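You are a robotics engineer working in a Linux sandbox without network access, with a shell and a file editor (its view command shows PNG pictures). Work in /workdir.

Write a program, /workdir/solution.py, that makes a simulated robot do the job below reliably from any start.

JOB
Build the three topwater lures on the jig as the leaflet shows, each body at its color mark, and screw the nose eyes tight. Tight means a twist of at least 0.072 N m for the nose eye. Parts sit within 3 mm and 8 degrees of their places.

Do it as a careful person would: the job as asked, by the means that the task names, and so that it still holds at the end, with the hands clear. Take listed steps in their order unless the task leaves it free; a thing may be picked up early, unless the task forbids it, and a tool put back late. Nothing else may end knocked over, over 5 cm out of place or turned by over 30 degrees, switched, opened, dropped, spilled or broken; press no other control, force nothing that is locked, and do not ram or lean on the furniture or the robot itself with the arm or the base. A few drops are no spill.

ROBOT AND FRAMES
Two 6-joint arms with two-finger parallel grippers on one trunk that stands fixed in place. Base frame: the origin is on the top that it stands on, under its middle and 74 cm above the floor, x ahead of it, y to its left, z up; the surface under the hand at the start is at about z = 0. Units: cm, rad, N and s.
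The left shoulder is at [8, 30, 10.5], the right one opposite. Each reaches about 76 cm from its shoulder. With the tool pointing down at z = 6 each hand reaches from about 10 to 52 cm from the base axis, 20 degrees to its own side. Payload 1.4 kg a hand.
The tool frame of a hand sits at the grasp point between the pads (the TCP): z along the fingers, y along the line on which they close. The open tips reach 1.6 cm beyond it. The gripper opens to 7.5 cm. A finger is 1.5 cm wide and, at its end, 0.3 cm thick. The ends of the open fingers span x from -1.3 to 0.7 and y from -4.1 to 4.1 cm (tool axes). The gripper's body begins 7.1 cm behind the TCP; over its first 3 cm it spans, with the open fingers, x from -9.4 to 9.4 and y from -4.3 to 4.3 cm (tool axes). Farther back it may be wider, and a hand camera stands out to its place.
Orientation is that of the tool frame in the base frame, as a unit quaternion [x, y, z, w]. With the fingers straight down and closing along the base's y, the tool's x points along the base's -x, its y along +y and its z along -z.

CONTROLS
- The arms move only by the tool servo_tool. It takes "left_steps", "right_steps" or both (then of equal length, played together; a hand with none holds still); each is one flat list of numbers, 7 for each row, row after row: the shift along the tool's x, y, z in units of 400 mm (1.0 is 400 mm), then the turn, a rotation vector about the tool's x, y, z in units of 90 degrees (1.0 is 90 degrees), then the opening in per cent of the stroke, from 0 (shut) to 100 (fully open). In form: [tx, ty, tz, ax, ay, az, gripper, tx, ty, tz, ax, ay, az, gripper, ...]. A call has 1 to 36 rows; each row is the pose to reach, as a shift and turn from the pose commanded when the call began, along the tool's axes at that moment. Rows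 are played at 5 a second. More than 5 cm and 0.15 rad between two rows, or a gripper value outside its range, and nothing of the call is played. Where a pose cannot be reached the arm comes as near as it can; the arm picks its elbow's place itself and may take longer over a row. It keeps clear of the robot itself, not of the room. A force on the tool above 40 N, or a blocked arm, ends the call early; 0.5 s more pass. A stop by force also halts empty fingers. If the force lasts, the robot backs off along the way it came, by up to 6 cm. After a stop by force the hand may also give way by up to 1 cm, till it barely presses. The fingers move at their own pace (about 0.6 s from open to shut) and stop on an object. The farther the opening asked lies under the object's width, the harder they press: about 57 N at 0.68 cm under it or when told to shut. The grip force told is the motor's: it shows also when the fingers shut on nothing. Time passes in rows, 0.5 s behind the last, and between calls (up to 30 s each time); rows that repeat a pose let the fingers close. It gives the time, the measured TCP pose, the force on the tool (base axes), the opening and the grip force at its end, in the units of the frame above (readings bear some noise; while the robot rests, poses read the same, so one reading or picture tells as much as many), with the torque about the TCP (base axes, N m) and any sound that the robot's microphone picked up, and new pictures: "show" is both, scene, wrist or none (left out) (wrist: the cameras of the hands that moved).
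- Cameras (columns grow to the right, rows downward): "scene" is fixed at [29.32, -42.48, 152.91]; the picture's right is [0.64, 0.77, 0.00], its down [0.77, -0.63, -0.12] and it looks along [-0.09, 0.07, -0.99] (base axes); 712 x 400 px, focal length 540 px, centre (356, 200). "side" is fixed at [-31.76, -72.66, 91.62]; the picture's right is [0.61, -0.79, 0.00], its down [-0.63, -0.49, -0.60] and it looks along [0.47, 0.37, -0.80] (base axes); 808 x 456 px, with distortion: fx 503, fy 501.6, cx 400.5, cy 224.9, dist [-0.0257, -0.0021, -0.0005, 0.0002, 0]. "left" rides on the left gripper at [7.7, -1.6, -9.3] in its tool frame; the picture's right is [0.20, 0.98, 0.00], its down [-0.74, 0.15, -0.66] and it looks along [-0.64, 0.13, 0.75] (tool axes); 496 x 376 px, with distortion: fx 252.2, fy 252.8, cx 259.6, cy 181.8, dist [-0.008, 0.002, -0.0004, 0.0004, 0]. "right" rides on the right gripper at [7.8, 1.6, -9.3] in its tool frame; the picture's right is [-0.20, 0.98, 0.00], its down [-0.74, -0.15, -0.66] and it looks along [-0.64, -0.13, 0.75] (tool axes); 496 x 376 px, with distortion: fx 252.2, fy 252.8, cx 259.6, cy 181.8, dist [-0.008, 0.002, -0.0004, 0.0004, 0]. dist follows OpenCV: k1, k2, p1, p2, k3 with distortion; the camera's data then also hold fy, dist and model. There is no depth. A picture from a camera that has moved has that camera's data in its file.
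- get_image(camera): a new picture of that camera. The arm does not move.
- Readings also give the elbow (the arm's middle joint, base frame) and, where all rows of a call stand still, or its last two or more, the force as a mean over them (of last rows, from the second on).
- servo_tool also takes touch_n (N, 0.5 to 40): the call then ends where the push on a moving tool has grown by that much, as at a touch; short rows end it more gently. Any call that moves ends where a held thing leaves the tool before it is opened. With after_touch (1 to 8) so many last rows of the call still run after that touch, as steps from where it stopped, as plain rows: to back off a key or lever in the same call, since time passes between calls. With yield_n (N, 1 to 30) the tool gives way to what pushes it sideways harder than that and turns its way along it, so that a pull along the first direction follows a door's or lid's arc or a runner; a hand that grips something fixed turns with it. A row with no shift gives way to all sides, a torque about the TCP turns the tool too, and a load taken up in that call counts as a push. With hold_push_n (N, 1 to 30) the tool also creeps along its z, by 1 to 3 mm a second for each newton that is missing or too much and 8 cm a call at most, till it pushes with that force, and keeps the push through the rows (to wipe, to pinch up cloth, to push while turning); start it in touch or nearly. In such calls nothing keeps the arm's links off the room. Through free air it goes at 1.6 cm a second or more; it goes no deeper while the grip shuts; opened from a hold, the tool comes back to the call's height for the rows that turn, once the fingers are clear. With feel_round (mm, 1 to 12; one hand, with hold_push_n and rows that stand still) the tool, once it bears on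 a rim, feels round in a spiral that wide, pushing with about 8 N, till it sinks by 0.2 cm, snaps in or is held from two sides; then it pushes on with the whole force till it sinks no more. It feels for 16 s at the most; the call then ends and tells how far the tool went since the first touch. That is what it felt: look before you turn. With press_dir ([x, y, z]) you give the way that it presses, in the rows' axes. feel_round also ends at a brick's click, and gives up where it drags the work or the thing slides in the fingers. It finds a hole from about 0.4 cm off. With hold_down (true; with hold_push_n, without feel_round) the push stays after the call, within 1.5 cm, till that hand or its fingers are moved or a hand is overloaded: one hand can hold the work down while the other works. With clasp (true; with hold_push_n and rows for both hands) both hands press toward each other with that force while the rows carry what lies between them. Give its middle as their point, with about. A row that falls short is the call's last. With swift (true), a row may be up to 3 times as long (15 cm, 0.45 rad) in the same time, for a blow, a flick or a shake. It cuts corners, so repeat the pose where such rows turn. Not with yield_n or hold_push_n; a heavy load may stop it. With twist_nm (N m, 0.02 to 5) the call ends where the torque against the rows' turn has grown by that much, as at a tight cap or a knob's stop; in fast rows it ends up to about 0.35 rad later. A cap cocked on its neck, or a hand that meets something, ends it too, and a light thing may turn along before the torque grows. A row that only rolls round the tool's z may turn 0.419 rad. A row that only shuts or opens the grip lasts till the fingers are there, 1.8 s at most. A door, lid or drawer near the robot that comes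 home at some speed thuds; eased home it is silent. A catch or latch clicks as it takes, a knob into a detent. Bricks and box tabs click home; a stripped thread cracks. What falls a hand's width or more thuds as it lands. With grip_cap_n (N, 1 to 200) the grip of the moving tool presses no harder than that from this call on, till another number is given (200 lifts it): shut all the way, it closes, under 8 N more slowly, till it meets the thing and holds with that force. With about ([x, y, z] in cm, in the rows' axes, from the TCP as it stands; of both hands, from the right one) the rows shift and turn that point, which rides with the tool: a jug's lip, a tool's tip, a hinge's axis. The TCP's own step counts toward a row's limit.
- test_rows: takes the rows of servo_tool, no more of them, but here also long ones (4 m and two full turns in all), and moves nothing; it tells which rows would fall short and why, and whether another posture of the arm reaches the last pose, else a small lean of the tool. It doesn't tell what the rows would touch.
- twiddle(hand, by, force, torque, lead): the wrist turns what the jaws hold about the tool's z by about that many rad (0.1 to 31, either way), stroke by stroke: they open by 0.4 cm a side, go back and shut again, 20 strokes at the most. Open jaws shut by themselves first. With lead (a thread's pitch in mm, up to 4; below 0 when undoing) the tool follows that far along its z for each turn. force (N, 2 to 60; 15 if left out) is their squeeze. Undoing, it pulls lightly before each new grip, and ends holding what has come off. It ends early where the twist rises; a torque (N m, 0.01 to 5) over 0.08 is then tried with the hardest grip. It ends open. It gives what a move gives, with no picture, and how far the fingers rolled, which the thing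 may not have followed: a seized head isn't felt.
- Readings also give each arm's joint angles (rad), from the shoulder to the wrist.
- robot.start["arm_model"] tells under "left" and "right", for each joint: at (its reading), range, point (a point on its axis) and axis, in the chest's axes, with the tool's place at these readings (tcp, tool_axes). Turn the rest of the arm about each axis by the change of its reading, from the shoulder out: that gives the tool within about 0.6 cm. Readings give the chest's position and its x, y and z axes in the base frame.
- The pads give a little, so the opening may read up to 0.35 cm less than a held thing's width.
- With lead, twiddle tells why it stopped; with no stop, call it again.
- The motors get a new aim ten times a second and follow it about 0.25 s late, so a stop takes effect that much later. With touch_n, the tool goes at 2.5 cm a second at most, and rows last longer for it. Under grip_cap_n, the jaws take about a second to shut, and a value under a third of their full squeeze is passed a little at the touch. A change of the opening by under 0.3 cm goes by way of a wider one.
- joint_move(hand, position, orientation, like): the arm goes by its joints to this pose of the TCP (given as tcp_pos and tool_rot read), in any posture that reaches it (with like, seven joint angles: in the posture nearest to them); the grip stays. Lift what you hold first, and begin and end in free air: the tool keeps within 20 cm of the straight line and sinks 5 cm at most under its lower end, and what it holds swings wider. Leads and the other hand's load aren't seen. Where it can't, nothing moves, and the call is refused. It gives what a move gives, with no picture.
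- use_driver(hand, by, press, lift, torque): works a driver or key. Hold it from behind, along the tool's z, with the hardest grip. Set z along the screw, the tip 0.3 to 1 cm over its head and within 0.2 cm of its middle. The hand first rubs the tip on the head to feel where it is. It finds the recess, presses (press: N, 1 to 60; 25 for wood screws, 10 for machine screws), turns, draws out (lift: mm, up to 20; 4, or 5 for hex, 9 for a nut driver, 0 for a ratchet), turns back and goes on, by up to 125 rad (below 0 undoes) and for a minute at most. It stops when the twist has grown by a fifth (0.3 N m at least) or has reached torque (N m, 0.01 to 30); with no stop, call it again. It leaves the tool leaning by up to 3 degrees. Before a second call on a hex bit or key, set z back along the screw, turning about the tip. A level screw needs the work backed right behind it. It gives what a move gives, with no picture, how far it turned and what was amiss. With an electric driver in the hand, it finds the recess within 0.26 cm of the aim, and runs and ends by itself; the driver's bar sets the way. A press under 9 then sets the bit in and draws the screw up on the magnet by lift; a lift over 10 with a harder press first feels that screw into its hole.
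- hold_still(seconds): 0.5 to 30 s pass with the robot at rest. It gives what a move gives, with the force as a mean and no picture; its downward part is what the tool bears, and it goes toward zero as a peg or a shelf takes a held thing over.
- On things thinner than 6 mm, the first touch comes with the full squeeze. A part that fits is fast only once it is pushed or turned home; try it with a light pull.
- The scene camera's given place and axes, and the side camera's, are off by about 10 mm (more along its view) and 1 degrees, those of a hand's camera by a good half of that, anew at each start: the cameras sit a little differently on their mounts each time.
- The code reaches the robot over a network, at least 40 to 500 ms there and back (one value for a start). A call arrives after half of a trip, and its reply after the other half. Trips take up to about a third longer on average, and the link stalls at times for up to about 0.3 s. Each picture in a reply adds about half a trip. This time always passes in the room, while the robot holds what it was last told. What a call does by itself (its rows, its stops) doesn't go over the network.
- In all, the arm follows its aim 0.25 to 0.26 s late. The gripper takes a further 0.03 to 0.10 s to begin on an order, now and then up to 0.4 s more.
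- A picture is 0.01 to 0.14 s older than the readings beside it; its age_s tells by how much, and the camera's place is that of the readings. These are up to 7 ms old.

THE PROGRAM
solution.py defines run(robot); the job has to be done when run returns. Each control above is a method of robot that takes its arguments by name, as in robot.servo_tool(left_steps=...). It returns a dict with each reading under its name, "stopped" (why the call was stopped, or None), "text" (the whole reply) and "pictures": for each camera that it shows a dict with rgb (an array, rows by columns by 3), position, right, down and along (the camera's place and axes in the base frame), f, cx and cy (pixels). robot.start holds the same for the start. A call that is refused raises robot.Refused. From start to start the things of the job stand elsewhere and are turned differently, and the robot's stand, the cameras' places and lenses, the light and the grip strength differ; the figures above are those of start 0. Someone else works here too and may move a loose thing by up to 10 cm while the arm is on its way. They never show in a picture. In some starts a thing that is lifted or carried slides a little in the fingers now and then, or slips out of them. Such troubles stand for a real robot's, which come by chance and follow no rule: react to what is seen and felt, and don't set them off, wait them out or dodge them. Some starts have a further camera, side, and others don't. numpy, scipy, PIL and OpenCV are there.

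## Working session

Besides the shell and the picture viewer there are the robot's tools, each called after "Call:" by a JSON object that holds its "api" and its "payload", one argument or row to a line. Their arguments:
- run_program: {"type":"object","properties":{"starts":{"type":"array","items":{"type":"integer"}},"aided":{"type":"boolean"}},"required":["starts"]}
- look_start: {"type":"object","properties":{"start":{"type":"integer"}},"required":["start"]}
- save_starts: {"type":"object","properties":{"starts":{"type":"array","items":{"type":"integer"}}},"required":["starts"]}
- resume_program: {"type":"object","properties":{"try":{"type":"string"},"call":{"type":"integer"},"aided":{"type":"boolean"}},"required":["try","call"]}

Start 0 reads:
time: 0.0
left_tcp_pos: [39.82, 29.47, 11.8]
left_tool_rot: [-0.002, 1.0, -0.006, -0.002]
left_force: [0.3, 0.0, 0.9]
left_moment: [-0.01, -0.02, 0.02]
left_width: 7.49
left_grip_force: 0.0
left_joint angles: [0.009, 0.433, 0.0, 1.325, 1.388, 1.559, 0.012]
left_elbow: [19.11, 30.0, 34.51]
right_tcp_pos: [39.75, -29.5, 12.12]
right_tool_rot: [0.007, 1.0, 0.005, -0.012]
right_force: [0.2, 0.1, -0.5]
right_moment: [0.01, -0.02, -0.05]
right_width: 7.5
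right_grip_force: 0.0
right_joint angles: [0.007, 0.454, 0.0, 1.286, 1.426, 1.56, 0.021]
right_elbow: [19.57, -29.88, 34.48]
chest position: [-0.0, 0.01, 10.5]
chest axes: [[1.0, 0.0, 0.0], [0.0, 1.0, 0.0], [0.0, 0.0, 1.0]]
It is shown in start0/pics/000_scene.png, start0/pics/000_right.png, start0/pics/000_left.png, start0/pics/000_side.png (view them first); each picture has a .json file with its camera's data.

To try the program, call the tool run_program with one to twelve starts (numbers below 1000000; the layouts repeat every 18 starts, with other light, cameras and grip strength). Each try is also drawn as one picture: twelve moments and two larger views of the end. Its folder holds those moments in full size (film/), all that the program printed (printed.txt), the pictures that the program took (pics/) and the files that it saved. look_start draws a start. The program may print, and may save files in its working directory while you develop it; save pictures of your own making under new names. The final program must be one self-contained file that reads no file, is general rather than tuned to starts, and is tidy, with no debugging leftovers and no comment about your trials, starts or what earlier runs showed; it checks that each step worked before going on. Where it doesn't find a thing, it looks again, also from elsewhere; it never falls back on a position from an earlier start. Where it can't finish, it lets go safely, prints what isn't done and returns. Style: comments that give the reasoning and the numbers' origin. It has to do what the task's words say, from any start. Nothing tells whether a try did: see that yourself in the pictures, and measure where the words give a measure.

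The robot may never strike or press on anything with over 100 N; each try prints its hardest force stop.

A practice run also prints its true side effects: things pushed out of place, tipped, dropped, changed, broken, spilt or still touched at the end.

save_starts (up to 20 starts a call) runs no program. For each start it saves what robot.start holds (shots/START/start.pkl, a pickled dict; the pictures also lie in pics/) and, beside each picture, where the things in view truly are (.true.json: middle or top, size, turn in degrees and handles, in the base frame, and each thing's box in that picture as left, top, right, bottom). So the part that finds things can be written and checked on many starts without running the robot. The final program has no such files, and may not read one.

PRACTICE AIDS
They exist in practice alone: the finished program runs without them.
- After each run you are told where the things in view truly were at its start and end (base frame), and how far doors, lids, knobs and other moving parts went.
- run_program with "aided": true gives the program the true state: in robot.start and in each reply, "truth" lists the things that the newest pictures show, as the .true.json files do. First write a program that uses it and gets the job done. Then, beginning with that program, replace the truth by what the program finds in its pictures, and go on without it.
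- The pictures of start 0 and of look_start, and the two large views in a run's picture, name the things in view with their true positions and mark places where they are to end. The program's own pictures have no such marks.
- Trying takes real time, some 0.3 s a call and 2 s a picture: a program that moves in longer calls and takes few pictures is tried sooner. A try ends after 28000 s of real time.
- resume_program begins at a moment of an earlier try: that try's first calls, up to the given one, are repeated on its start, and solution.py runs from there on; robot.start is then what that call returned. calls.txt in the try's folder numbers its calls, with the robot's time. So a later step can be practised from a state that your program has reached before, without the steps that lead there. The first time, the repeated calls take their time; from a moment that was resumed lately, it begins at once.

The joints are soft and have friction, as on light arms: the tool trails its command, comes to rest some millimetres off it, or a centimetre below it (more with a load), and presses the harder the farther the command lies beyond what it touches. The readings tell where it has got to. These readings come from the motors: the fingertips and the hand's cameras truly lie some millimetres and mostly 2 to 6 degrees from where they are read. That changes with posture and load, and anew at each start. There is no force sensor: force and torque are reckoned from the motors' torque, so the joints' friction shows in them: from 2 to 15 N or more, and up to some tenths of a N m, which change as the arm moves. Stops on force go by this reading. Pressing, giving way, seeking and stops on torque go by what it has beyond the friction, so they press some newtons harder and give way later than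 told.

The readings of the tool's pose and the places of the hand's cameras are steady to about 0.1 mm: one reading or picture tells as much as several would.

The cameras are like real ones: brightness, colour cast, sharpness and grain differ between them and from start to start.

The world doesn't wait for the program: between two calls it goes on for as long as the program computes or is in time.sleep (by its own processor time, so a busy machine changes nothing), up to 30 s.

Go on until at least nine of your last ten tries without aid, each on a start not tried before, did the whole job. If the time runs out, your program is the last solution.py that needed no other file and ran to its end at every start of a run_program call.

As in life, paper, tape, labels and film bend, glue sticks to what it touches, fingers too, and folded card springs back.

```bash
cd /workdir; ls -laR . | head -50; cat start0/pics/*.json; nproc; free -g; python3 -V
```

```text
.:
total 16
drwxr-xr-x  4 agent agent 4096 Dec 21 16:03 .
drwxr-xr-x 22 root  root  4096 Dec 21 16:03 ..
drwxr-xr-x  2 agent agent 4096 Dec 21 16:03 pics
drwxr-xr-x  3 agent agent 4096 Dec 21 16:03 start0

./pics:
total 8
drwxr-xr-x 2 agent agent 4096 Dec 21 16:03 .
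drwxr-xr-x 4 agent agent 4096 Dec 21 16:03 ..

./start0:
total 12
drwxr-xr-x 3 agent agent 4096 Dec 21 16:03 .
drwxr-xr-x 4 agent agent 4096 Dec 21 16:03 ..
drwxr-xr-x 2 agent agent 4096 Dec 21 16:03 pics

./start0/pics:
total 1340
drwxr-xr-x 2 agent agent   4096 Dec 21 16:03 .
drwxr-xr-x 3 agent agent   4096 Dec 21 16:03 ..
-rw-r--r-- 1 agent agent    271 Jan  1  1970 000_left.json
-rw-r--r-- 1 agent agent 219740 Jan  1  1970 000_left.png
-rw-r--r-- 1 agent agent    272 Jan  1  1970 000_right.json
-rw-r--r-- 1 agent agent 201691 Jan  1  1970 000_right.png
-rw-r--r-- 1 agent agent    195 Jan  1  1970 000_scene.json
-rw-r--r-- 1 agent agent 411403 Jan  1  1970 000_scene.png
-rw-r--r-- 1 agent agent    277 Jan  1  1970 000_side.json
-rw-r--r-- 1 agent agent 505991 Jan  1  1970 000_side.png
{"position": [32.14, 27.88, 21.2], "right": [-0.2073, 0.9782, -0.0116], "down": [0.7392, 0.1644, 0.653], "along": [0.6407, 0.1268, -0.7572], "f": 252.2, "cx": 259.6, "cy": 181.8, "fy": 252.8, "dist": [-0.008, 0.002, -0.0004, 0.0004, 0], "model": "radial", "age_s": 0.019}{"position": [32.2, -27.89, 21.65], "right": [0.2155, 0.9765, 0.0042], "down": [0.752, -0.1688, 0.6372], "along": [0.6229, -0.1342, -0.7707], "f": 252.2, "cx": 259.6, "cy": 181.8, "fy": 252.8, "dist": [-0.008, 0.002, -0.0004, 0.0004, 0], "model": "radial", "age_s": 0.047}{"position": [29.32, -42.48, 152.91], "right": [0.6352, 0.7723, 0.0], "down": [0.767, -0.6309, -0.1169], "along": [-0.0903, 0.0743, -0.9931], "f": 539.5, "cx": 356.0, "cy": 200.0, "age_s": 0.101}{"position": [-31.76, -72.66, 91.62], "right": [0.6135, -0.7897, 0.0], "down": [-0.6344, -0.4929, -0.5955], "along": [0.4703, 0.3654, -0.8033], "f": 503.0, "cx": 400.5, "cy": 224.9, "fy": 501.6, "dist": [-0.0257, -0.0021, -0.0005, 0.0002, 0], "model": "radial", "age_s":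 0.081}2
               total        used        free      shared  buff/cache   available
Mem:               3           0           3           0           0           3
Swap:              0           0           0
Python 3.13.15
```

View /workdir/start0/pics/000_scene.png

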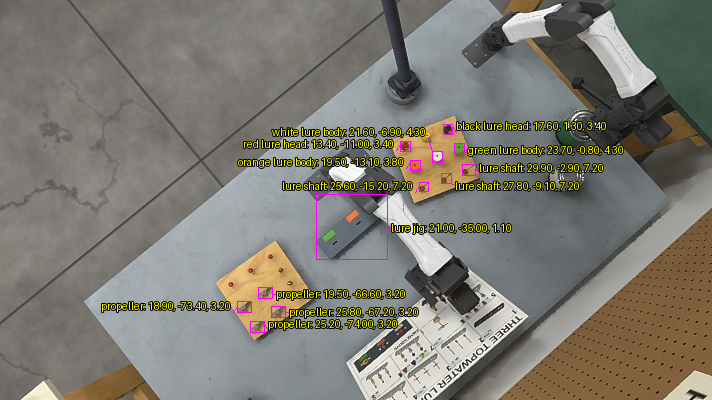

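View /workdir/start0/pics/000_side.png

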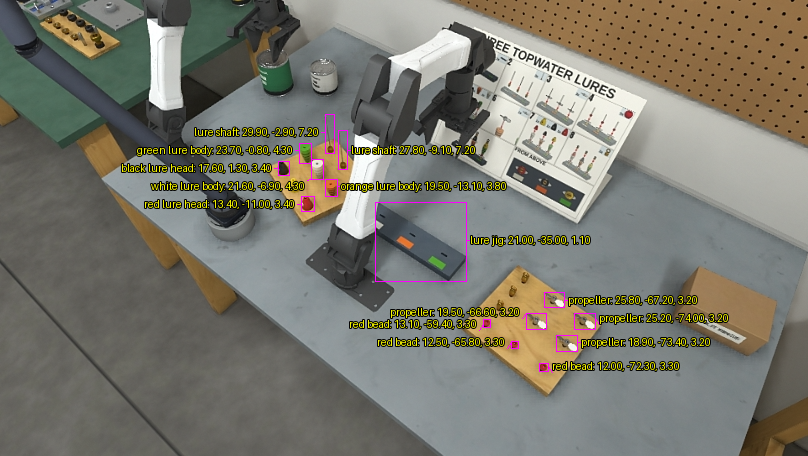

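View /workdir/start0/pics/000_left.png

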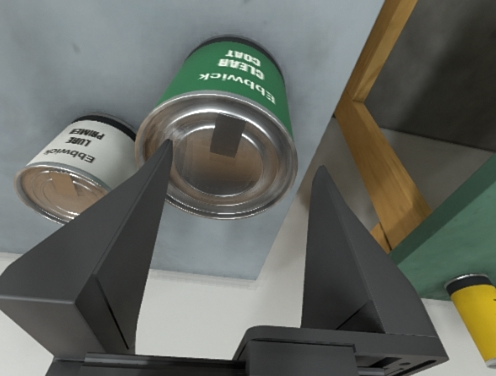

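View /workdir/start0/pics/000_right.png

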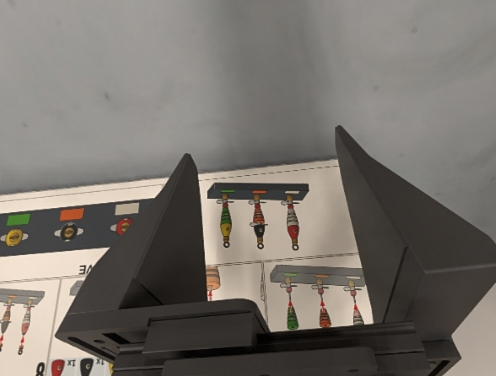

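Call:
{"api": "save_starts", "payload": {
  "starts": [0,1,2,3,4,5,6,7,8,9,10,11,12,13,14,15,16,17]
}}

```text
shots/0: start.pkl, pics/000_scene.true.json, pics/000_right.true.json, pics/000_left.true.json, pics/000_side.true.json
shots/1: start.pkl, pics/000_scene.true.json, pics/000_right.true.json, pics/000_left.true.json, pics/000_side.true.json
shots/2: start.pkl, pics/000_scene.true.json, pics/000_right.true.json, pics/000_left.true.json, pics/000_side.true.json
shots/3: start.pkl, pics/000_scene.true.json, pics/000_right.true.json, pics/000_left.true.json, pics/000_side.true.json
shots/4: start.pkl, pics/000_scene.true.json, pics/000_right.true.json, pics/000_left.true.json, pics/000_side.true.json
shots/5: start.pkl, pics/000_scene.true.json, pics/000_right.true.json, pics/000_left.true.json, pics/000_side.true.json
shots/6: start.pkl, pics/000_scene.true.json, pics/000_right.true.json, pics/000_left.true.json, pics/000_side.true.json
shots/7: start.pkl, pics/000_scene.true.json, pics/000_right.true.json, pics/000_left.true.json, pics/000_side.true.json
shots/8: start.pkl, pics/000_scene.true.json, pics/000_right.true.json, pics/000_left.true.json, pics/000_side.true.json
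shots/9: start.pkl, pics/000_scene.true.json, pics/000_right.true.json, pics/000_left.true.json, pics/000_side.true.json
shots/10: start.pkl, pics/000_scene.true.json, pics/000_right.true.json, pics/000_left.true.json, pics/000_side.true.json
shots/11: start.pkl, pics/000_scene.true.json, pics/000_right.true.json, pics/000_left.true.json, pics/000_side.true.json
shots/12: start.pkl, pics/000_scene.true.json, pics/000_right.true.json, pics/000_left.true.json, pics/000_side.true.json
shots/13: start.pkl, pics/000_scene.true.json, pics/000_right.true.json, pics/000_left.true.json, pics/000_side.true.json
shots/14: start.pkl, pics/000_scene.true.json, pics/000_right.true.json, pics/000_left.true.json, pics/000_side.true.json
shots/15: start.pkl, pics/000_scene.true.json, pics/000_right.true.json, pics/000_left.true.json, pics/000_side.true.json
shots/16: start.pkl, pics/000_scene.true.json, pics/000_right.true.json, pics/000_left.true.json, pics/000_side.true.json
shots/17: start.pkl, pics/000_scene.true.json, pics/000_right.true.json, pics/000_left.true.json, pics/000_side.true.json
```

Call:
{"api": "look_start", "payload": {
  "start": 1
}}

```text
time: 0.0
left_tcp_pos: [39.78, 29.44, 11.79]
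left_tool_rot: [-0.001, 1.0, -0.006, -0.002]
left_force: [-0.7, 0.3, 0.2]
left_moment: [-0.02, -0.03, -0.01]
left_width: 7.48
left_grip_force: 0.1
left_joint angles: [0.009, 0.433, 0.0, 1.325, 1.388, 1.559, 0.01]
left_elbow: [18.81, 29.99, 34.67]
right_tcp_pos: [39.83, -29.56, 12.11]
right_tool_rot: [0.002, 1.0, 0.003, -0.01]
right_force: [0.0, 0.7, 0.5]
right_moment: [-0.01, 0.03, 0.0]
right_width: 7.48
right_grip_force: 0.1
right_joint angles: [0.007, 0.454, 0.0, 1.285, 1.424, 1.562, 0.012]
right_elbow: [20.02, -29.8, 34.05]
chest position: [0.0, -0.0, 10.48]
chest axes: [[1.0, 0.0, 0.0], [0.0, 1.0, 0.0], [0.0, 0.0, 1.0]]
pictures: runs/002_start1/pics/000_scene.png, runs/002_start1/pics/000_right.png, runs/002_start1/pics/000_left.png, runs/002_start1/pics/000_side.png
```

```bash
cd /workdir; ls shots/0 shots/0/pics; for f in shots/0/pics/*.true.json; do echo $f; cat $f; echo; done; python3 -c "
import pickle
d=pickle.load(open('shots/0/start.pkl','rb'))
for k,v in d.items():
    if k=='pictures':
        for c,p in v.items(): print(c,{a:(b if a!='rgb' else b.shape) for a,b in p.items()})
    else: print(k,repr(v))
"; pip list 2>/dev/null
```

```text
shots/0:
pics
start.pkl

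shots/0/pics:
000_left.json
000_left.png
000_left.true.json
000_right.json
000_right.png
000_right.true.json
000_scene.json
000_scene.png
000_scene.true.json
000_side.json
000_side.png
000_side.true.json
shots/0/pics/000_left.true.json
{"time_s": 0.0, "things": [{"name": "lure jig", "centre": [21.0, -35.0, 1.1], "size": [25.0, 6.4, 2.2], "yaw": -90.0, "tilt": 0, "foot_top_z": [0.0, 2.2]}, {"name": "lure shaft", "centre": [29.9, -2.9, 7.2], "size": [1.5, 1.5, 13.3], "yaw": -109.0, "tilt": 0, "foot_top_z": [0.5, 13.9]}, {"name": "propeller", "centre": [19.5, -66.6, 3.2], "size": [4.6, 1.1, 1.0], "yaw": -95.0, "tilt": 0, "foot_top_z": [2.7, 3.7]}, {"name": "red bead", "centre": [13.1, -59.4, 3.3], "size": [1.4, 1.4, 1.1], "yaw": -95.0, "tilt": 0, "foot_top_z": [2.7, 3.8]}, {"name": "white lure body", "centre": [21.6, -6.9, 4.3], "size": [2.7, 2.7, 4.8], "yaw": -109.0, "tilt": 0, "foot_top_z": [1.9, 6.7]}, {"name": "red lure head", "centre": [13.4, -11.0, 3.4], "size": [2.7, 2.7, 3.0], "yaw": -109.0, "tilt": 0, "foot_top_z": [1.9, 4.9]}, {"name": "lure shaft", "centre": [27.8, -9.1, 7.2], "size": [1.5, 1.5, 13.3], "yaw": -109.0, "tilt": 0, "foot_top_z": [0.5, 13.9]}, {"name": "propeller", "centre": [18.9, -73.4, 3.2], "size": [4.6, 1.1, 1.0], "yaw": -95.0, "tilt": 0, "foot_top_z": [2.7, 3.7]}, {"name": "red bead", "centre": [12.5, -65.8, 3.3], "size": [1.4, 1.4, 1.1], "yaw": -95.0, "tilt": 0, "foot_top_z": [2.7, 3.8]}, {"name": "orange lure body", "centre": [19.5, -13.1, 3.8], "size": [2.7, 2.7, 3.8], "yaw": -109.0, "tilt": 0, "foot_top_z": [1.9, 5.7]}, {"name": "propeller", "centre": [25.8, -67.2, 3.2], "size": [4.6, 1.1, 1.0], "yaw": -95.0, "tilt": 0, "foot_top_z": [2.7, 3.7]}, {"name": "black lure head", "centre": [17.6, 1.3, 3.4], "size": [2.7, 2.7, 3.0], "yaw": -109.0,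 "tilt": 0, "foot_top_z": [1.9, 4.9]}, {"name": "lure shaft", "centre": [25.6, -15.2, 7.2], "size": [1.5, 1.5, 13.3], "yaw": -109.0, "tilt": 0, "foot_top_z": [0.5, 13.9]}, {"name": "propeller", "centre": [25.2, -74.0, 3.2], "size": [4.6, 1.1, 1.0], "yaw": -95.0, "tilt": 0, "foot_top_z": [2.7, 3.7]}, {"name": "red bead", "centre": [12.0, -72.3, 3.3], "size": [1.4, 1.4, 1.1], "yaw": -95.0, "tilt": 0, "foot_top_z": [2.7, 3.8]}, {"name": "green lure body", "centre": [23.7, -0.8, 4.3], "size": [2.7, 2.7, 4.8], "yaw": -109.0, "tilt": 0, "foot_top_z": [1.9, 6.7]}]}
shots/0/pics/000_right.true.json
{"time_s": 0.0, "things": [{"name": "lure jig", "centre": [21.0, -35.0, 1.1], "size": [25.0, 6.4, 2.2], "yaw": -90.0, "tilt": 0, "foot_top_z": [0.0, 2.2]}, {"name": "lure shaft", "centre": [29.9, -2.9, 7.2], "size": [1.5, 1.5, 13.3], "yaw": -109.0, "tilt": 0, "foot_top_z": [0.5, 13.9]}, {"name": "propeller", "centre": [19.5, -66.6, 3.2], "size": [4.6, 1.1, 1.0], "yaw": -95.0, "tilt": 0, "foot_top_z": [2.7, 3.7]}, {"name": "red bead", "centre": [13.1, -59.4, 3.3], "size": [1.4, 1.4, 1.1], "yaw": -95.0, "tilt": 0, "foot_top_z": [2.7, 3.8]}, {"name": "white lure body", "centre": [21.6, -6.9, 4.3], "size": [2.7, 2.7, 4.8], "yaw": -109.0, "tilt": 0, "foot_top_z": [1.9, 6.7]}, {"name": "red lure head", "centre": [13.4, -11.0, 3.4], "size": [2.7, 2.7, 3.0], "yaw": -109.0, "tilt": 0, "foot_top_z": [1.9, 4.9]}, {"name": "lure shaft", "centre": [27.8, -9.1, 7.2], "size": [1.5, 1.5, 13.3], "yaw": -109.0, "tilt": 0, "foot_top_z": [0.5, 13.9]}, {"name": "propeller", "centre": [18.9, -73.4, 3.2], "size": [4.6, 1.1, 1.0], "yaw": -95.0, "tilt": 0, "foot_top_z": [2.7, 3.7]}, {"name": "red bead", "centre": [12.5, -65.8, 3.3], "size": [1.4, 1.4, 1.1], "yaw": -95.0, "tilt": 0, "foot_top_z": [2.7, 3.8]},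 {"name": "orange lure body", "centre": [19.5, -13.1, 3.8], "size": [2.7, 2.7, 3.8], "yaw": -109.0, "tilt": 0, "foot_top_z": [1.9, 5.7]}, {"name": "propeller", "centre": [25.8, -67.2, 3.2], "size": [4.6, 1.1, 1.0], "yaw": -95.0, "tilt": 0, "foot_top_z": [2.7, 3.7]}, {"name": "black lure head", "centre": [17.6, 1.3, 3.4], "size": [2.7, 2.7, 3.0], "yaw": -109.0, "tilt": 0, "foot_top_z": [1.9, 4.9]}, {"name": "lure shaft", "centre": [25.6, -15.2, 7.2], "size": [1.5, 1.5, 13.3], "yaw": -109.0, "tilt": 0, "foot_top_z": [0.5, 13.9]}, {"name": "propeller", "centre": [25.2, -74.0, 3.2], "size": [4.6, 1.1, 1.0], "yaw": -95.0, "tilt": 0, "foot_top_z": [2.7, 3.7]}, {"name": "red bead", "centre": [12.0, -72.3, 3.3], "size": [1.4, 1.4, 1.1], "yaw": -95.0, "tilt": 0, "foot_top_z": [2.7, 3.8]}, {"name": "green lure body", "centre": [23.7, -0.8, 4.3], "size": [2.7, 2.7, 4.8], "yaw": -109.0, "tilt": 0, "foot_top_z": [1.9, 6.7]}]}
shots/0/pics/000_scene.true.json
{"time_s": 0.0, "things": [{"name": "lure jig", "centre": [21.0, -35.0, 1.1], "size": [25.0, 6.4, 2.2], "yaw": -90.0, "tilt": 0, "foot_top_z": [0.0, 2.2], "box": [316, 194, 387, 259]}, {"name": "lure shaft", "centre": [29.9, -2.9, 7.2], "size": [1.5, 1.5, 13.3], "yaw": -109.0, "tilt": 0, "foot_top_z": [0.5, 13.9], "box": [462, 164, 475, 175]}, {"name": "propeller", "centre": [19.5, -66.6, 3.2], "size": [4.6, 1.1, 1.0], "yaw": -95.0, "tilt": 0, "foot_top_z": [2.7, 3.7], "box": [258, 287, 272, 298]}, {"name": "red bead", "centre": [13.1, -59.4, 3.3], "size": [1.4, 1.4, 1.1], "yaw": -95.0, "tilt": 0, "foot_top_z": [2.7, 3.8]}, {"name": "white lure body", "centre": [21.6, -6.9, 4.3], "size": [2.7, 2.7, 4.8], "yaw": -109.0, "tilt": 0, "foot_top_z": [1.9, 6.7], "box": [432, 151, 442, 162]}, {"name": "red lure head", "centre": [13.4, -11.0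, 3.4], "size": [2.7, 2.7, 3.0], "yaw": -109.0, "tilt": 0, "foot_top_z": [1.9, 4.9], "box": [400, 141, 410, 151]}, {"name": "lure shaft", "centre": [27.8, -9.1, 7.2], "size": [1.5, 1.5, 13.3], "yaw": -109.0, "tilt": 0, "foot_top_z": [0.5, 13.9], "box": [441, 173, 451, 183]}, {"name": "propeller", "centre": [18.9, -73.4, 3.2], "size": [4.6, 1.1, 1.0], "yaw": -95.0, "tilt": 0, "foot_top_z": [2.7, 3.7], "box": [237, 301, 251, 312]}, {"name": "red bead", "centre": [12.5, -65.8, 3.3], "size": [1.4, 1.4, 1.1], "yaw": -95.0, "tilt": 0, "foot_top_z": [2.7, 3.8]}, {"name": "orange lure body", "centre": [19.5, -13.1, 3.8], "size": [2.7, 2.7, 3.8], "yaw": -109.0, "tilt": 0, "foot_top_z": [1.9, 5.7], "box": [410, 160, 420, 170]}, {"name": "propeller", "centre": [25.8, -67.2, 3.2], "size": [4.6, 1.1, 1.0], "yaw": -95.0, "tilt": 0, "foot_top_z": [2.7, 3.7], "box": [271, 306, 285, 317]}, {"name": "black lure head", "centre": [17.6, 1.3, 3.4], "size": [2.7, 2.7, 3.0], "yaw": -109.0, "tilt": 0, "foot_top_z": [1.9, 4.9], "box": [443, 124, 452, 134]}, {"name": "lure shaft", "centre": [25.6, -15.2, 7.2], "size": [1.5, 1.5, 13.3], "yaw": -109.0, "tilt": 0, "foot_top_z": [0.5, 13.9], "box": [419, 182, 428, 191]}, {"name": "propeller", "centre": [25.2, -74.0, 3.2], "size": [4.6, 1.1, 1.0], "yaw": -95.0, "tilt": 0, "foot_top_z": [2.7, 3.7], "box": [250, 321, 264, 332]}, {"name": "red bead", "centre": [12.0, -72.3, 3.3], "size": [1.4, 1.4, 1.1], "yaw": -95.0, "tilt": 0, "foot_top_z": [2.7, 3.8]}, {"name": "green lure body", "centre": [23.7, -0.8, 4.3], "size": [2.7, 2.7, 4.8], "yaw": -109.0, "tilt": 0, "foot_top_z": [1.9, 6.7], "box": [454, 143, 464, 153]}]}
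shots/0/pics/000_side.true.json
{"time_s": 0.0, "things": [{"name": "lure jig", "centre": [21.0, -35.0, 1.1], "size": [25.0, 6.4, 2.2], "yaw": -90.0, "tilt": 0, "foot_top_z": [0.0, 2.2], "box": [375, 202, 466, 281]}, {"name": "lure shaft", "centre": [29.9, -2.9, 7.2], "size": [1.5, 1.5, 13.3], "yaw": -109.0, "tilt": 0, "foot_top_z": [0.5, 13.9], "box": [325, 114, 334, 153]}, {"name": "propeller", "centre": [19.5, -66.6, 3.2], "size": [4.6, 1.1, 1.0], "yaw": -95.0, "tilt": 0, "foot_top_z": [2.7, 3.7], "box": [526, 313, 546, 329]}, {"name": "red bead", "centre": [13.1, -59.4, 3.3], "size": [1.4, 1.4, 1.1], "yaw": -95.0, "tilt": 0, "foot_top_z": [2.7, 3.8], "box": [483, 319, 490, 327]}, {"name": "white lure body", "centre": [21.6, -6.9, 4.3], "size": [2.7, 2.7, 4.8], "yaw": -109.0, "tilt": 0, "foot_top_z": [1.9, 6.7], "box": [311, 159, 323, 179]}, {"name": "red lure head", "centre": [13.4, -11.0, 3.4], "size": [2.7, 2.7, 3.0], "yaw": -109.0, "tilt": 0, "foot_top_z": [1.9, 4.9], "box": [301, 196, 314, 211]}, {"name": "lure shaft", "centre": [27.8, -9.1, 7.2], "size": [1.5, 1.5, 13.3], "yaw": -109.0, "tilt": 0, "foot_top_z": [0.5, 13.9], "box": [338, 130, 347, 169]}, {"name": "propeller", "centre": [18.9, -73.4, 3.2], "size": [4.6, 1.1, 1.0], "yaw": -95.0, "tilt": 0, "foot_top_z": [2.7, 3.7], "box": [556, 335, 577, 351]}, {"name": "red bead", "centre": [12.5, -65.8, 3.3], "size": [1.4, 1.4, 1.1], "yaw": -95.0, "tilt": 0, "foot_top_z": [2.7, 3.8], "box": [511, 341, 518, 348]}, {"name": "orange lure body", "centre": [19.5, -13.1, 3.8], "size": [2.7, 2.7, 3.8], "yaw": -109.0, "tilt": 0, "foot_top_z": [1.9, 5.7], "box": [325, 179, 337, 196]}, {"name": "propeller", "centre": [25.8, -67.2, 3.2], "size": [4.6, 1.1, 1.0], "yaw": -95.0, "tilt": 0, "foot_top_z": [2.7, 3.7], "box": [544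, 292, 564, 307]}, {"name": "black lure head", "centre": [17.6, 1.3, 3.4], "size": [2.7, 2.7, 3.0], "yaw": -109.0, "tilt": 0, "foot_top_z": [1.9, 4.9], "box": [278, 161, 289, 175]}, {"name": "lure shaft", "centre": [25.6, -15.2, 7.2], "size": [1.5, 1.5, 13.3], "yaw": -109.0, "tilt": 0, "foot_top_z": [0.5, 13.9]}, {"name": "propeller", "centre": [25.2, -74.0, 3.2], "size": [4.6, 1.1, 1.0], "yaw": -95.0, "tilt": 0, "foot_top_z": [2.7, 3.7], "box": [574, 313, 595, 329]}, {"name": "red bead", "centre": [12.0, -72.3, 3.3], "size": [1.4, 1.4, 1.1], "yaw": -95.0, "tilt": 0, "foot_top_z": [2.7, 3.8], "box": [539, 363, 548, 371]}, {"name": "green lure body", "centre": [23.7, -0.8, 4.3], "size": [2.7, 2.7, 4.8], "yaw": -109.0, "tilt": 0, "foot_top_z": [1.9, 6.7], "box": [299, 143, 311, 163]}]}
stopped None
text 'time: 0.0\nleft_tcp_pos: [39.82, 29.47, 11.8]\nleft_tool_rot: [-0.002, 1.0, -0.006, -0.002]\nleft_force: [0.3, 0.0, 0.9]\nleft_moment: [-0.01, -0.02, 0.02]\nleft_width: 7.49\nleft_grip_force: 0.0\nleft_joint angles: [0.009, 0.433, 0.0, 1.325, 1.388, 1.559, 0.012]\nleft_elbow: [19.11, 30.0, 34.51]\nright_tcp_pos: [39.75, -29.5, 12.12]\nright_tool_rot: [0.007, 1.0, 0.005, -0.012]\nright_force: [0.2, 0.1, -0.5]\nright_moment: [0.01, -0.02, -0.05]\nright_width: 7.5\nright_grip_force: 0.0\nright_joint angles: [0.007, 0.454, 0.0, 1.286, 1.426, 1.56, 0.021]\nright_elbow: [19.57, -29.88, 34.48]\nchest position: [-0.0, 0.01, 10.5]\nchest axes: [[1.0, 0.0, 0.0], [0.0, 1.0, 0.0], [0.0, 0.0, 1.0]]'
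time 0.0
left_tcp_pos [39.82, 29.47, 11.8]
left_tool_rot [-0.002, 1.0, -0.006, -0.002]
left_force [0.3, 0.0, 0.9]
left_moment [-0.01, -0.02, 0.02]
left_width 7.49
left_grip_force 0.0
left_joint angles [0.009, 0.433, 0.0, 1.325, 1.388, 1.559, 0.012]
left_elbow [19.11, 30.0, 34.51]
right_tcp_pos [39.75, -29.5, 12.12]
right_tool_rot [0.007, 1.0, 0.005, -0.012]
right_force [0.2, 0.1, -0.5]
right_moment [0.01, -0.02, -0.05]
right_width 7.5
right_grip_force 0.0
right_joint angles [0.007, 0.454, 0.0, 1.286, 1.426, 1.56, 0.021]
right_elbow [19.57, -29.88, 34.48]
chest position [-0.0, 0.01, 10.5]
chest axes [[1.0, 0.0, 0.0], [0.0, 1.0, 0.0], [0.0, 0.0, 1.0]]
scene {'position': array([ 29.32, -42.48, 152.91]), 'right': array([0.6352, 0.7723, 0.    ]), 'down': array([ 0.767 , -0.6309, -0.1169]), 'along': array([-0.0903,  0.0743, -0.9931]), 'f': 539.5, 'cx': 356.0, 'cy': 200.0, 'age_s': 0.101, 'rgb': (400, 712, 3)}
right {'position': array([ 32.2 , -27.89,  21.65]), 'right': array([0.2155, 0.9765, 0.0042]), 'down': array([ 0.752 , -0.1688,  0.6372]), 'along': array([ 0.6229, -0.1342, -0.7707]), 'f': 252.2, 'cx': 259.6, 'cy': 181.8, 'fy': 252.8, 'dist': array([-0.008 ,  0.002 , -0.0004,  0.0004,  0.    ]), 'model': 'radial', 'age_s': 0.047, 'rgb': (376, 496, 3)}
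left {'position': array([32.14, 27.88, 21.2 ]), 'right': array([-0.2073,  0.9782, -0.0116]), 'down': array([0.7392, 0.1644, 0.653 ]), 'along': array([ 0.6407,  0.1268, -0.7572]), 'f': 252.2, 'cx': 259.6, 'cy': 181.8, 'fy': 252.8, 'dist': array([-0.008 ,  0.002 , -0.0004,  0.0004,  0.    ]), 'model': 'radial', 'age_s': 0.019, 'rgb': (376, 496, 3)}
side {'position': array([-31.76, -72.66,  91.62]), 'right': array([ 0.6135, -0.7897,  0.    ]), 'down': array([-0.6344, -0.4929, -0.5955]), 'along': array([ 0.4703,  0.3654, -0.8033]), 'f': 503.0, 'cx': 400.5, 'cy': 224.9, 'fy': 501.6, 'dist': array([-0.0257, -0.0021, -0.0005,  0.0002,  0.    ]), 'model': 'radial', 'age_s': 0.081, 'rgb': (456, 808, 3)}
arm_model {'left': {'at': [0.00785, 0.43319, 0.0, 1.32418, 1.38684, 1.55893, 0.01169], 'range': [[-2.58309, 3.01942], [-1.53589, 2.05949], [0.0, 0.0], [0.03491, 3.05433], [-1.53589, 1.53589], [0.03491, 3.10669], [-2.05949, 2.05949]], 'point': [[6.0, 30.0, -4.09], [8.0, 29.98, 0.0], [8.0, 29.98, 0.0], [19.08, 29.89, 23.97], [44.27, 29.69, 25.32], [48.2, 29.67, 17.91], [44.24, 29.65, 14.39]], 'axis': [[0.0, 0.0, -1.0], [0.0079, 1.0, 0.0], [0.0, 0.0, 0.0], [0.0079, 1.0, 0.0], [0.0079, 1.0, 0.0], [1.0, -0.0079, -0.0026], [0.0027, 0.0119, 0.9999]], 'slides': [False, False, False, False, False, False, False], 'tcp': [39.8, 29.48, 1.3], 'tool_axes': [[-1.0, -0.0038, 0.0028], [-0.0038, 0.9999, -0.0119], [-0.0027, -0.0119, -0.9999]]}, 'right': {'at': [0.00698, 0.45361, 0.0, 1.28596, 1.42628, 1.56067, 0.02007], 'range': [[-2.58309, 3.01942], [-1.53589, 2.05949], [0.0, 0.0], [0.03491, 3.05433], [-1.53589, 1.53589], [0.03491, 3.10669], [-2.05949, 2.05949]], 'point': [[6.0, -30.0, -4.09], [8.0, -29.98, 0.0], [8.0, -29.98, 0.0], [19.57, -29.9, 23.73], [44.73, -29.73, 25.53], [48.5, -29.7, 18.04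], [44.46, -29.7, 14.61]], 'axis': [[0.0, 0.0, 1.0], [-0.007, 1.0, 0.0], [0.0, 0.0, 0.0], [-0.007, 1.0, 0.0], [-0.007, 1.0, 0.0], [-0.9997, -0.007, 0.0242], [-0.0243, 0.0099, -0.9997]], 'slides': [False, False, False, False, False, False, False], 'tcp': [39.75, -29.51, 1.62], 'tool_axes': [[-0.9996, 0.0132, 0.0244], [0.0134, 0.9999, 0.0096], [-0.0243, 0.0099, -0.9997]]}}
```

View /workdir/runs/002_start1/pics/000_side.png

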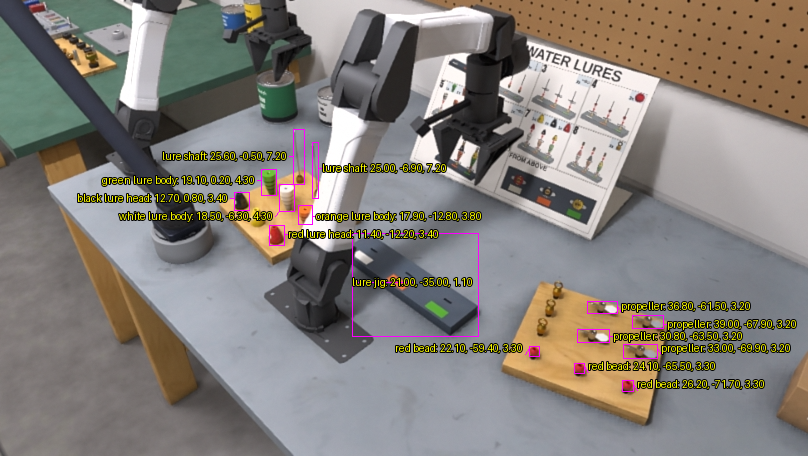

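View /workdir/runs/002_start1/pics/000_scene.png

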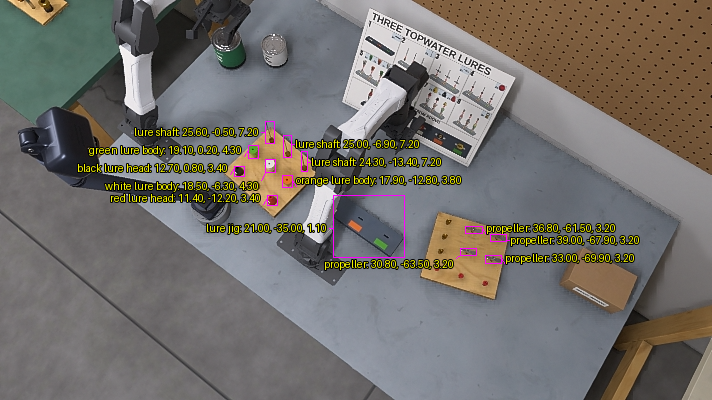

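```bash
cd /workdir; python3 -c "
import json,pickle
for s in range(18):
    t=json.load(open(f'shots/{s}/pics/000_scene.true.json'))['things']
    d=pickle.load(open(f'shots/{s}/start.pkl','rb'))
    print(s, list(d['pictures']), d['pictures']['scene']['position'], d['pictures']['scene']['f'], d['pictures']['scene']['rgb'].shape,d['pictures']['right']['f'], d['pictures']['right']['rgb'].shape, d['right_tcp_pos'])
    print('    ',' | '.join(f\"{x['name'].replace('lure ','')} {x['centre'][:2]} {x['yaw']}\" for x in t))
"
python3 -c "
from PIL import Image
for cam in ['scene','side']:
  for k in range(2):
    ims=[Image.open(f'shots/{s}/pics/000_{cam}.png').resize((712,400)) for s in range(9*k,9*k+9)]
    W=Image.new('RGB',(712*3,1200))
    for i,im in enumerate(ims): W.paste(im,(712*(i%3),400*(i//3)))
    W.save(f'pics/m_{cam}{k}.png')
"; python3 -c "import cv2,scipy,numpy;print(cv2.__version__,scipy.__version__,numpy.__version__)"; python3 -c "import matplotlib"; python3 -c "import mujoco"; which gcc g++
```

```text
0 ['scene', 'right', 'left', 'side'] [ 29.32 -42.48 152.91] 539.5 (400, 712, 3) 252.2 (376, 496, 3) [39.75, -29.5, 12.12]
     jig [21.0, -35.0] -90.0 | shaft [29.9, -2.9] -109.0 | propeller [19.5, -66.6] -95.0 | red bead [13.1, -59.4] -95.0 | white body [21.6, -6.9] -109.0 | red head [13.4, -11.0] -109.0 | shaft [27.8, -9.1] -109.0 | propeller [18.9, -73.4] -95.0 | red bead [12.5, -65.8] -95.0 | orange body [19.5, -13.1] -109.0 | propeller [25.8, -67.2] -95.0 | black head [17.6, 1.3] -109.0 | shaft [25.6, -15.2] -109.0 | propeller [25.2, -74.0] -95.0 | red bead [12.0, -72.3] -95.0 | green body [23.7, -0.8] -109.0
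1 ['scene', 'right', 'left', 'side'] [-16.22 -58.67 139.96] 536.0 (400, 712, 3) 252.2 (376, 496, 3) [39.83, -29.56, 12.11]
     jig [21.0, -35.0] -90.0 | shaft [25.6, -0.5] -96.0 | propeller [30.8, -63.5] -71.0 | red bead [22.1, -59.4] -71.0 | white body [18.5, -6.3] -96.0 | red head [11.4, -12.2] -96.0 | shaft [25.0, -6.9] -96.0 | propeller [33.0, -69.9] -71.0 | red bead [24.1, -65.5] -71.0 | orange body [17.9, -12.8] -96.0 | propeller [36.8, -61.5] -71.0 | black head [12.7, 0.8] -96.0 | shaft [24.3, -13.4] -96.0 | propeller [39.0, -67.9] -71.0 | red bead [26.2, -71.7] -71.0 | green body [19.1, 0.2] -96.0
2 ['scene', 'right', 'left', 'side'] [-20.38 -28.86 111.92] 516.7 (400, 712, 3) 252.2 (376, 496, 3) [39.77, -29.47, 12.03]
     jig [21.0, -35.0] -90.0 | shaft [32.2, -0.9] -94.0 | propeller [18.0, -63.7] -95.0 | red bead [11.6, -56.4] -95.0 | white body [25.2, -6.9] -94.0 | red head [18.3, -12.9] -94.0 | shaft [31.7, -7.4] -94.0 | propeller [17.4, -70.4] -95.0 | red bead [11.1, -62.8] -95.0 | orange body [24.8, -13.4] -94.0 | propeller [24.3, -64.2] -95.0 | black head [19.2, 0.1] -94.0 | shaft [31.3, -13.9] -94.0 | propeller [23.7, -71.0] -95.0 | red bead [10.5, -69.3] -95.0 | green body [25.7, -0.4] -94.0
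3 ['scene', 'right', 'left', 'side'] [-24.23 -37.43 144.65] 549.5 (400, 712, 3) 252.2 (376, 496, 3) [39.83, -29.51, 12.07]
     jig [21.0, -35.0] -90.0 | shaft [26.8, -1.6] -78.0 | propeller [29.1, -64.8] -99.0 | red bead [23.2, -57.1] -99.0 | white body [21.8, -9.3] -78.0 | red head [16.8, -17.0] -78.0 | shaft [28.2, -7.9] -78.0 | propeller [28.1, -71.5] -99.0 | red bead [22.2, -63.5] -99.0 | orange body [23.1, -15.6] -78.0 | propeller [35.4, -65.7] -99.0 | black head [14.1, -4.2] -78.0 | shaft [29.5, -14.3] -78.0 | propeller [34.3, -72.4] -99.0 | red bead [21.3, -69.9] -99.0 | green body [20.5, -2.9] -78.0
4 ['scene', 'right', 'left', 'side'] [  3.26 -23.54 116.1 ] 529.1 (400, 712, 3) 252.2 (376, 496, 3) [40.04, -29.42, 12.07]
     jig [21.0, -35.0] -90.0 | shaft [27.2, -0.9] -79.0 | propeller [26.6, -65.1] -118.0 | red bead [23.5, -55.9] -118.0 | white body [22.1, -8.6] -79.0 | red head [17.0, -16.2] -79.0 | shaft [28.5, -7.3] -79.0 | propeller [23.4, -71.1] -118.0 | red bead [20.5, -61.6] -118.0 | orange body [23.4, -14.9] -79.0 | propeller [32.1, -68.1] -118.0 | black head [14.5, -3.5] -79.0 | shaft [29.8, -13.6] -79.0 | propeller [28.9, -74.1] -118.0 | red bead [17.4, -67.4] -118.0 | green body [20.8, -2.2] -79.0
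5 ['scene', 'right', 'left', 'side'] [-15.56  -2.14 115.42] 549.5 (400, 712, 3) 252.2 (376, 496, 3) [39.87, -29.55, 12.05]
     jig [21.0, -35.0] -90.0 | shaft [38.7, -1.5] -95.0 | propeller [16.2, -66.3] -121.0 | red bead [13.6, -57.0] -121.0 | white body [31.6, -7.4] -95.0 | red head [24.6, -13.3] -95.0 | shaft [38.1, -8.0] -95.0 | propeller [12.6, -72.2] -121.0 | red bead [10.3, -62.5] -121.0 | orange body [31.0, -13.9] -95.0 | propeller [21.5, -69.6] -121.0 | black head [25.7, -0.3] -95.0 | shaft [37.5, -14.5] -95.0 | propeller [18.0, -75.4] -121.0 | red bead [6.9, -68.1] -121.0 | green body [32.2, -0.9] -95.0
6 ['scene', 'right', 'left', 'side'] [-20.23 -30.88 144.73] 549.5 (400, 712, 3) 252.2 (376, 496, 3) [39.81, -29.49, 12.1]
     jig [21.0, -35.0] -90.0 | shaft [30.3, -1.0] -84.0 | propeller [28.5, -63.9] -108.0 | red bead [23.9, -55.3] -108.0 | white body [24.5, -8.2] -84.0 | red head [18.8, -15.4] -84.0 | shaft [31.0, -7.5] -84.0 | propeller [26.4, -70.3] -108.0 | red bead [21.9, -61.5] -108.0 | orange body [25.2, -14.7] -84.0 | propeller [34.5, -65.8] -108.0 | black head [17.3, -2.5] -84.0 | shaft [31.7, -14.0] -84.0 | propeller [32.4, -72.3] -108.0 | red bead [19.9, -67.7] -108.0 | green body [23.8, -1.8] -84.0
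7 ['scene', 'right', 'left', 'side'] [-17.94 -38.49 144.28] 549.5 (400, 712, 3) 252.2 (376, 496, 3) [39.78, -29.54, 12.06]
     jig [21.0, -35.0] -90.0 | shaft [25.9, -3.2] -94.0 | propeller [28.2, -61.4] -79.0 | red bead [20.1, -56.2] -79.0 | white body [19.0, -9.3] -94.0 | red head [12.1, -15.3] -94.0 | shaft [25.5, -9.7] -94.0 | propeller [29.5, -68.1] -79.0 | red bead [21.3, -62.6] -79.0 | orange body [18.6, -15.7] -94.0 | propeller [34.4, -60.2] -79.0 | black head [12.9, -2.4] -94.0 | shaft [25.0, -16.2] -94.0 | propeller [35.7, -66.9] -79.0 | red bead [22.5, -68.9] -79.0 | green body [19.4, -2.8] -94.0
8 ['scene', 'right', 'left', 'side'] [ 36.48 -39.5  115.47] 433.4 (400, 712, 3) 252.2 (376, 496, 3) [39.53, -29.52, 12.27]
     jig [26.0, -35.0] -90.0 | shaft [28.5, -2.2] -101.0 | propeller [28.2, -66.5] -72.0 | white body [20.8, -7.3] -101.0 | red head [13.2, -12.4] -101.0 | shaft [27.2, -8.6] -101.0 | propeller [30.3, -73.0] -72.0 | red bead [21.5, -68.5] -72.0 | orange body [19.5, -13.7] -101.0 | propeller [34.2, -64.5] -72.0 | black head [15.7, 0.3] -101.0 | shaft [25.9, -15.0] -101.0 | propeller [36.3, -71.0] -72.0 | green body [22.1, -0.9] -101.0 | yellow head [14.5, -6.0] -101.0 | nose eye [23.8, -60.6] -72.0
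9 ['scene', 'right', 'left', 'side'] [ 42.43 -34.12 115.12] 484.9 (400, 712, 3) 252.2 (376, 496, 3) [30.62, -29.51, 12.64]
     jig [21.0, -35.0] -90.0 | shaft [23.9, -3.0] -88.0 | propeller [17.3, -62.0] -110.0 | white body [17.6, -9.8] -88.0 | red head [11.4, -16.6] -88.0 | shaft [24.1, -9.5] -88.0 | propeller [15.0, -68.4] -110.0 | red bead [10.8, -59.4] -110.0 | orange body [17.9, -16.3] -88.0 | propeller [23.2, -64.2] -110.0 | black head [10.9, -3.6] -88.0 | shaft [24.4, -16.0] -88.0 | propeller [20.9, -70.6] -110.0 | red bead [8.6, -65.6] -110.0 | green body [17.4, -3.3] -88.0 | yellow head [11.1, -10.1] -88.0
10 ['scene', 'right', 'left', 'side'] [-18.22 -29.31 145.86] 549.5 (400, 712, 3) 252.2 (376, 496, 3) [39.85, -29.43, 12.03]
     jig [21.0, -35.0] -90.0 | shaft [31.9, -1.5] -82.0 | propeller [30.0, -63.3] -100.0 | red bead [24.2, -55.5] -100.0 | white body [26.4, -8.9] -82.0 | red head [20.9, -16.3] -82.0 | shaft [32.8, -8.0] -82.0 | propeller [28.8, -70.0] -100.0 | red bead [23.1, -61.9] -100.0 | orange body [27.3, -15.3] -82.0 | propeller [36.2, -64.3] -100.0 | black head [19.0, -3.4] -82.0 | shaft [33.7, -14.4] -82.0 | propeller [35.0, -71.0] -100.0 | red bead [22.0, -68.3] -100.0 | green body [25.4, -2.5] -82.0
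11 ['scene', 'right', 'left', 'side'] [-21.43 -31.94 110.74] 549.5 (400, 712, 3) 252.2 (376, 496, 3) [38.71, -22.14, 12.35]
     jig [21.0, -35.0] -90.0 | shaft [30.3, -1.9] -100.0 | propeller [27.5, -65.3] -97.0 | red bead [21.4, -57.8] -97.0 | white body [22.8, -7.2] -100.0 | red head [15.3, -12.5] -100.0 | shaft [29.2, -8.3] -100.0 | propeller [26.7, -72.1] -97.0 | red bead [20.6, -64.2] -97.0 | orange body [21.7, -13.6] -100.0 | propeller [33.8, -66.1] -97.0 | black head [17.5, 0.3] -100.0 | shaft [28.1, -14.7] -100.0 | propeller [32.9, -72.9] -97.0 | red bead [19.8, -70.7] -97.0 | green body [23.9, -0.8] -100.0
12 ['scene', 'right', 'left', 'side'] [-19.59 -20.97 144.09] 549.5 (400, 712, 3) 252.2 (376, 496, 3) [39.81, -29.53, 12.11]
     jig [21.0, -35.0] -90.0 | shaft [33.3, -1.9] -95.0 | propeller [31.1, -63.4] -70.0 | red bead [22.3, -59.5] -70.0 | white body [26.2, -7.7] -95.0 | red head [19.2, -13.6] -95.0 | shaft [32.7, -8.3] -95.0 | propeller [33.4, -69.8] -70.0 | red bead [24.4, -65.6] -70.0 | orange body [25.6, -14.2] -95.0 | propeller [37.0, -61.3] -70.0 | black head [20.3, -0.7] -95.0 | shaft [32.1, -14.8] -95.0 | propeller [39.3, -67.7] -70.0 | red bead [26.6, -71.7] -70.0 | green body [26.8, -1.3] -95.0
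13 ['scene', 'right', 'left', 'side'] [ -7.23 -39.87 111.13] 437.7 (400, 712, 3) 252.2 (376, 496, 3) [39.81, -29.56, 12.09]
     jig [26.0, -35.0] -90.0 | shaft [26.4, -1.1] -79.0 | propeller [22.4, -64.0] -84.0 | red bead [14.7, -58.0] -84.0 | white body [21.3, -8.8] -79.0 | red head [16.3, -16.4] -79.0 | shaft [27.7, -7.5] -79.0 | propeller [23.0, -70.7] -84.0 | red bead [15.4, -64.5] -84.0 | orange body [22.6, -15.1] -79.0 | propeller [28.6, -63.4] -84.0 | black head [13.7, -3.7] -79.0 | shaft [29.0, -13.8] -79.0 | propeller [29.3, -70.1] -84.0 | red bead [16.0, -70.9] -84.0 | green body [20.0, -2.4] -79.0
14 ['scene', 'right', 'left', 'side'] [ -5.04 -44.57 111.08] 497.9 (400, 712, 3) 252.2 (376, 496, 3) [39.79, -29.5, 12.08]
     jig [21.0, -35.0] -90.0 | shaft [26.6, -3.6] -92.0 | propeller [33.7, -63.1] -107.0 | red bead [28.9, -54.7] -107.0 | white body [19.9, -9.8] -92.0 | red head [13.1, -16.0] -92.0 | shaft [26.4, -10.1] -92.0 | propeller [31.7, -69.6] -107.0 | red bead [27.0, -60.9] -107.0 | orange body [19.6, -16.3] -92.0 | propeller [39.7, -64.9] -107.0 | black head [13.6, -3.1] -92.0 | shaft [26.1, -16.6] -92.0 | propeller [37.7, -71.5] -107.0 | red bead [25.2, -67.1] -107.0 | green body [20.1, -3.3] -92.0
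15 ['scene', 'right', 'left', 'side'] [-18.64 -30.81 113.69] 544.7 (400, 712, 3) 252.2 (376, 496, 3) [39.71, -29.57, 12.24]
     jig [21.0, -35.0] -90.0 | shaft [39.8, -4.1] -96.0 | propeller [21.9, -65.6] -59.0 | red bead [12.5, -63.5] -59.0 | white body [32.6, -9.9] -96.0 | red head [25.5, -15.8] -96.0 | shaft [39.1, -10.6] -96.0 | propeller [25.5, -71.4] -59.0 | red bead [15.9, -69.0] -59.0 | orange body [32.0, -16.4] -96.0 | propeller [27.3, -62.3] -59.0 | black head [26.8, -2.8] -96.0 | shaft [38.5, -17.1] -96.0 | propeller [30.8, -68.1] -59.0 | red bead [19.2, -74.6] -59.0 | green body [33.3, -3.5] -96.0
16 ['scene', 'right', 'left', 'side'] [ 59.85 -16.57 114.4 ] 488.5 (400, 712, 3) 252.2 (376, 496, 3) [18.97, -62.95, 11.73]
     jig [31.1, -32.5] 135.0 | shaft [50.1, -63.7] 134.0 | propeller [15.6, -7.6] 135.0 | red bead [25.3, -7.4] 135.0 | white body [50.3, -54.5] 134.0 | red head [50.5, -45.3] 134.0 | shaft [45.6, -59.0] 134.0 | propeller [10.8, -2.8] 135.0 | red bead [20.7, -2.8] 135.0 | orange body [45.8, -49.8] 134.0 | propeller [11.1, -12.1] 135.0 | black head [59.5, -54.7] 134.0 | shaft [41.1, -54.3] 134.0 | propeller [6.3, -7.3] 135.0 | red bead [16.1, 1.8] 135.0 | green body [54.8, -59.2] 134.0
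17 ['scene', 'right', 'left', 'side'] [-10.92 -34.75 113.56] 469.1 (400, 712, 3) 252.2 (376, 496, 3) [39.86, -29.5, 12.06]
     jig [21.0, -35.0] -90.0 | shaft [26.0, -2.2] -98.0 | propeller [21.3, -64.7] -56.0 | red bead [11.7, -63.1] -56.0 | white body [18.6, -7.7] -98.0 | red head [11.3, -13.2] -98.0 | shaft [25.1, -8.7] -98.0 | propeller [25.1, -70.4] -56.0 | red bead [15.4, -68.5] -56.0 | orange body [17.7, -14.2] -98.0 | propeller [26.5, -61.2] -56.0 | black head [13.1, -0.4] -98.0 | shaft [24.1, -15.1] -98.0 | propeller [30.3, -66.9] -56.0 | red bead [19.0, -73.9] -56.0 | green body [19.6, -1.3] -98.0
4.12.0 1.16.1 2.3.5Traceback (most recent call last):
  File "<string>", line 1, in <module>
    import matplotlib
ModuleNotFoundError: No module named 'matplotlib'
which: no gcc in (/usr/local/sbin:/usr/local/bin:/usr/sbin:/usr/bin:/sbin:/bin)
which: no g++ in (/usr/local/sbin:/usr/local/bin:/usr/sbin:/usr/bin:/sbin:/bin)
```

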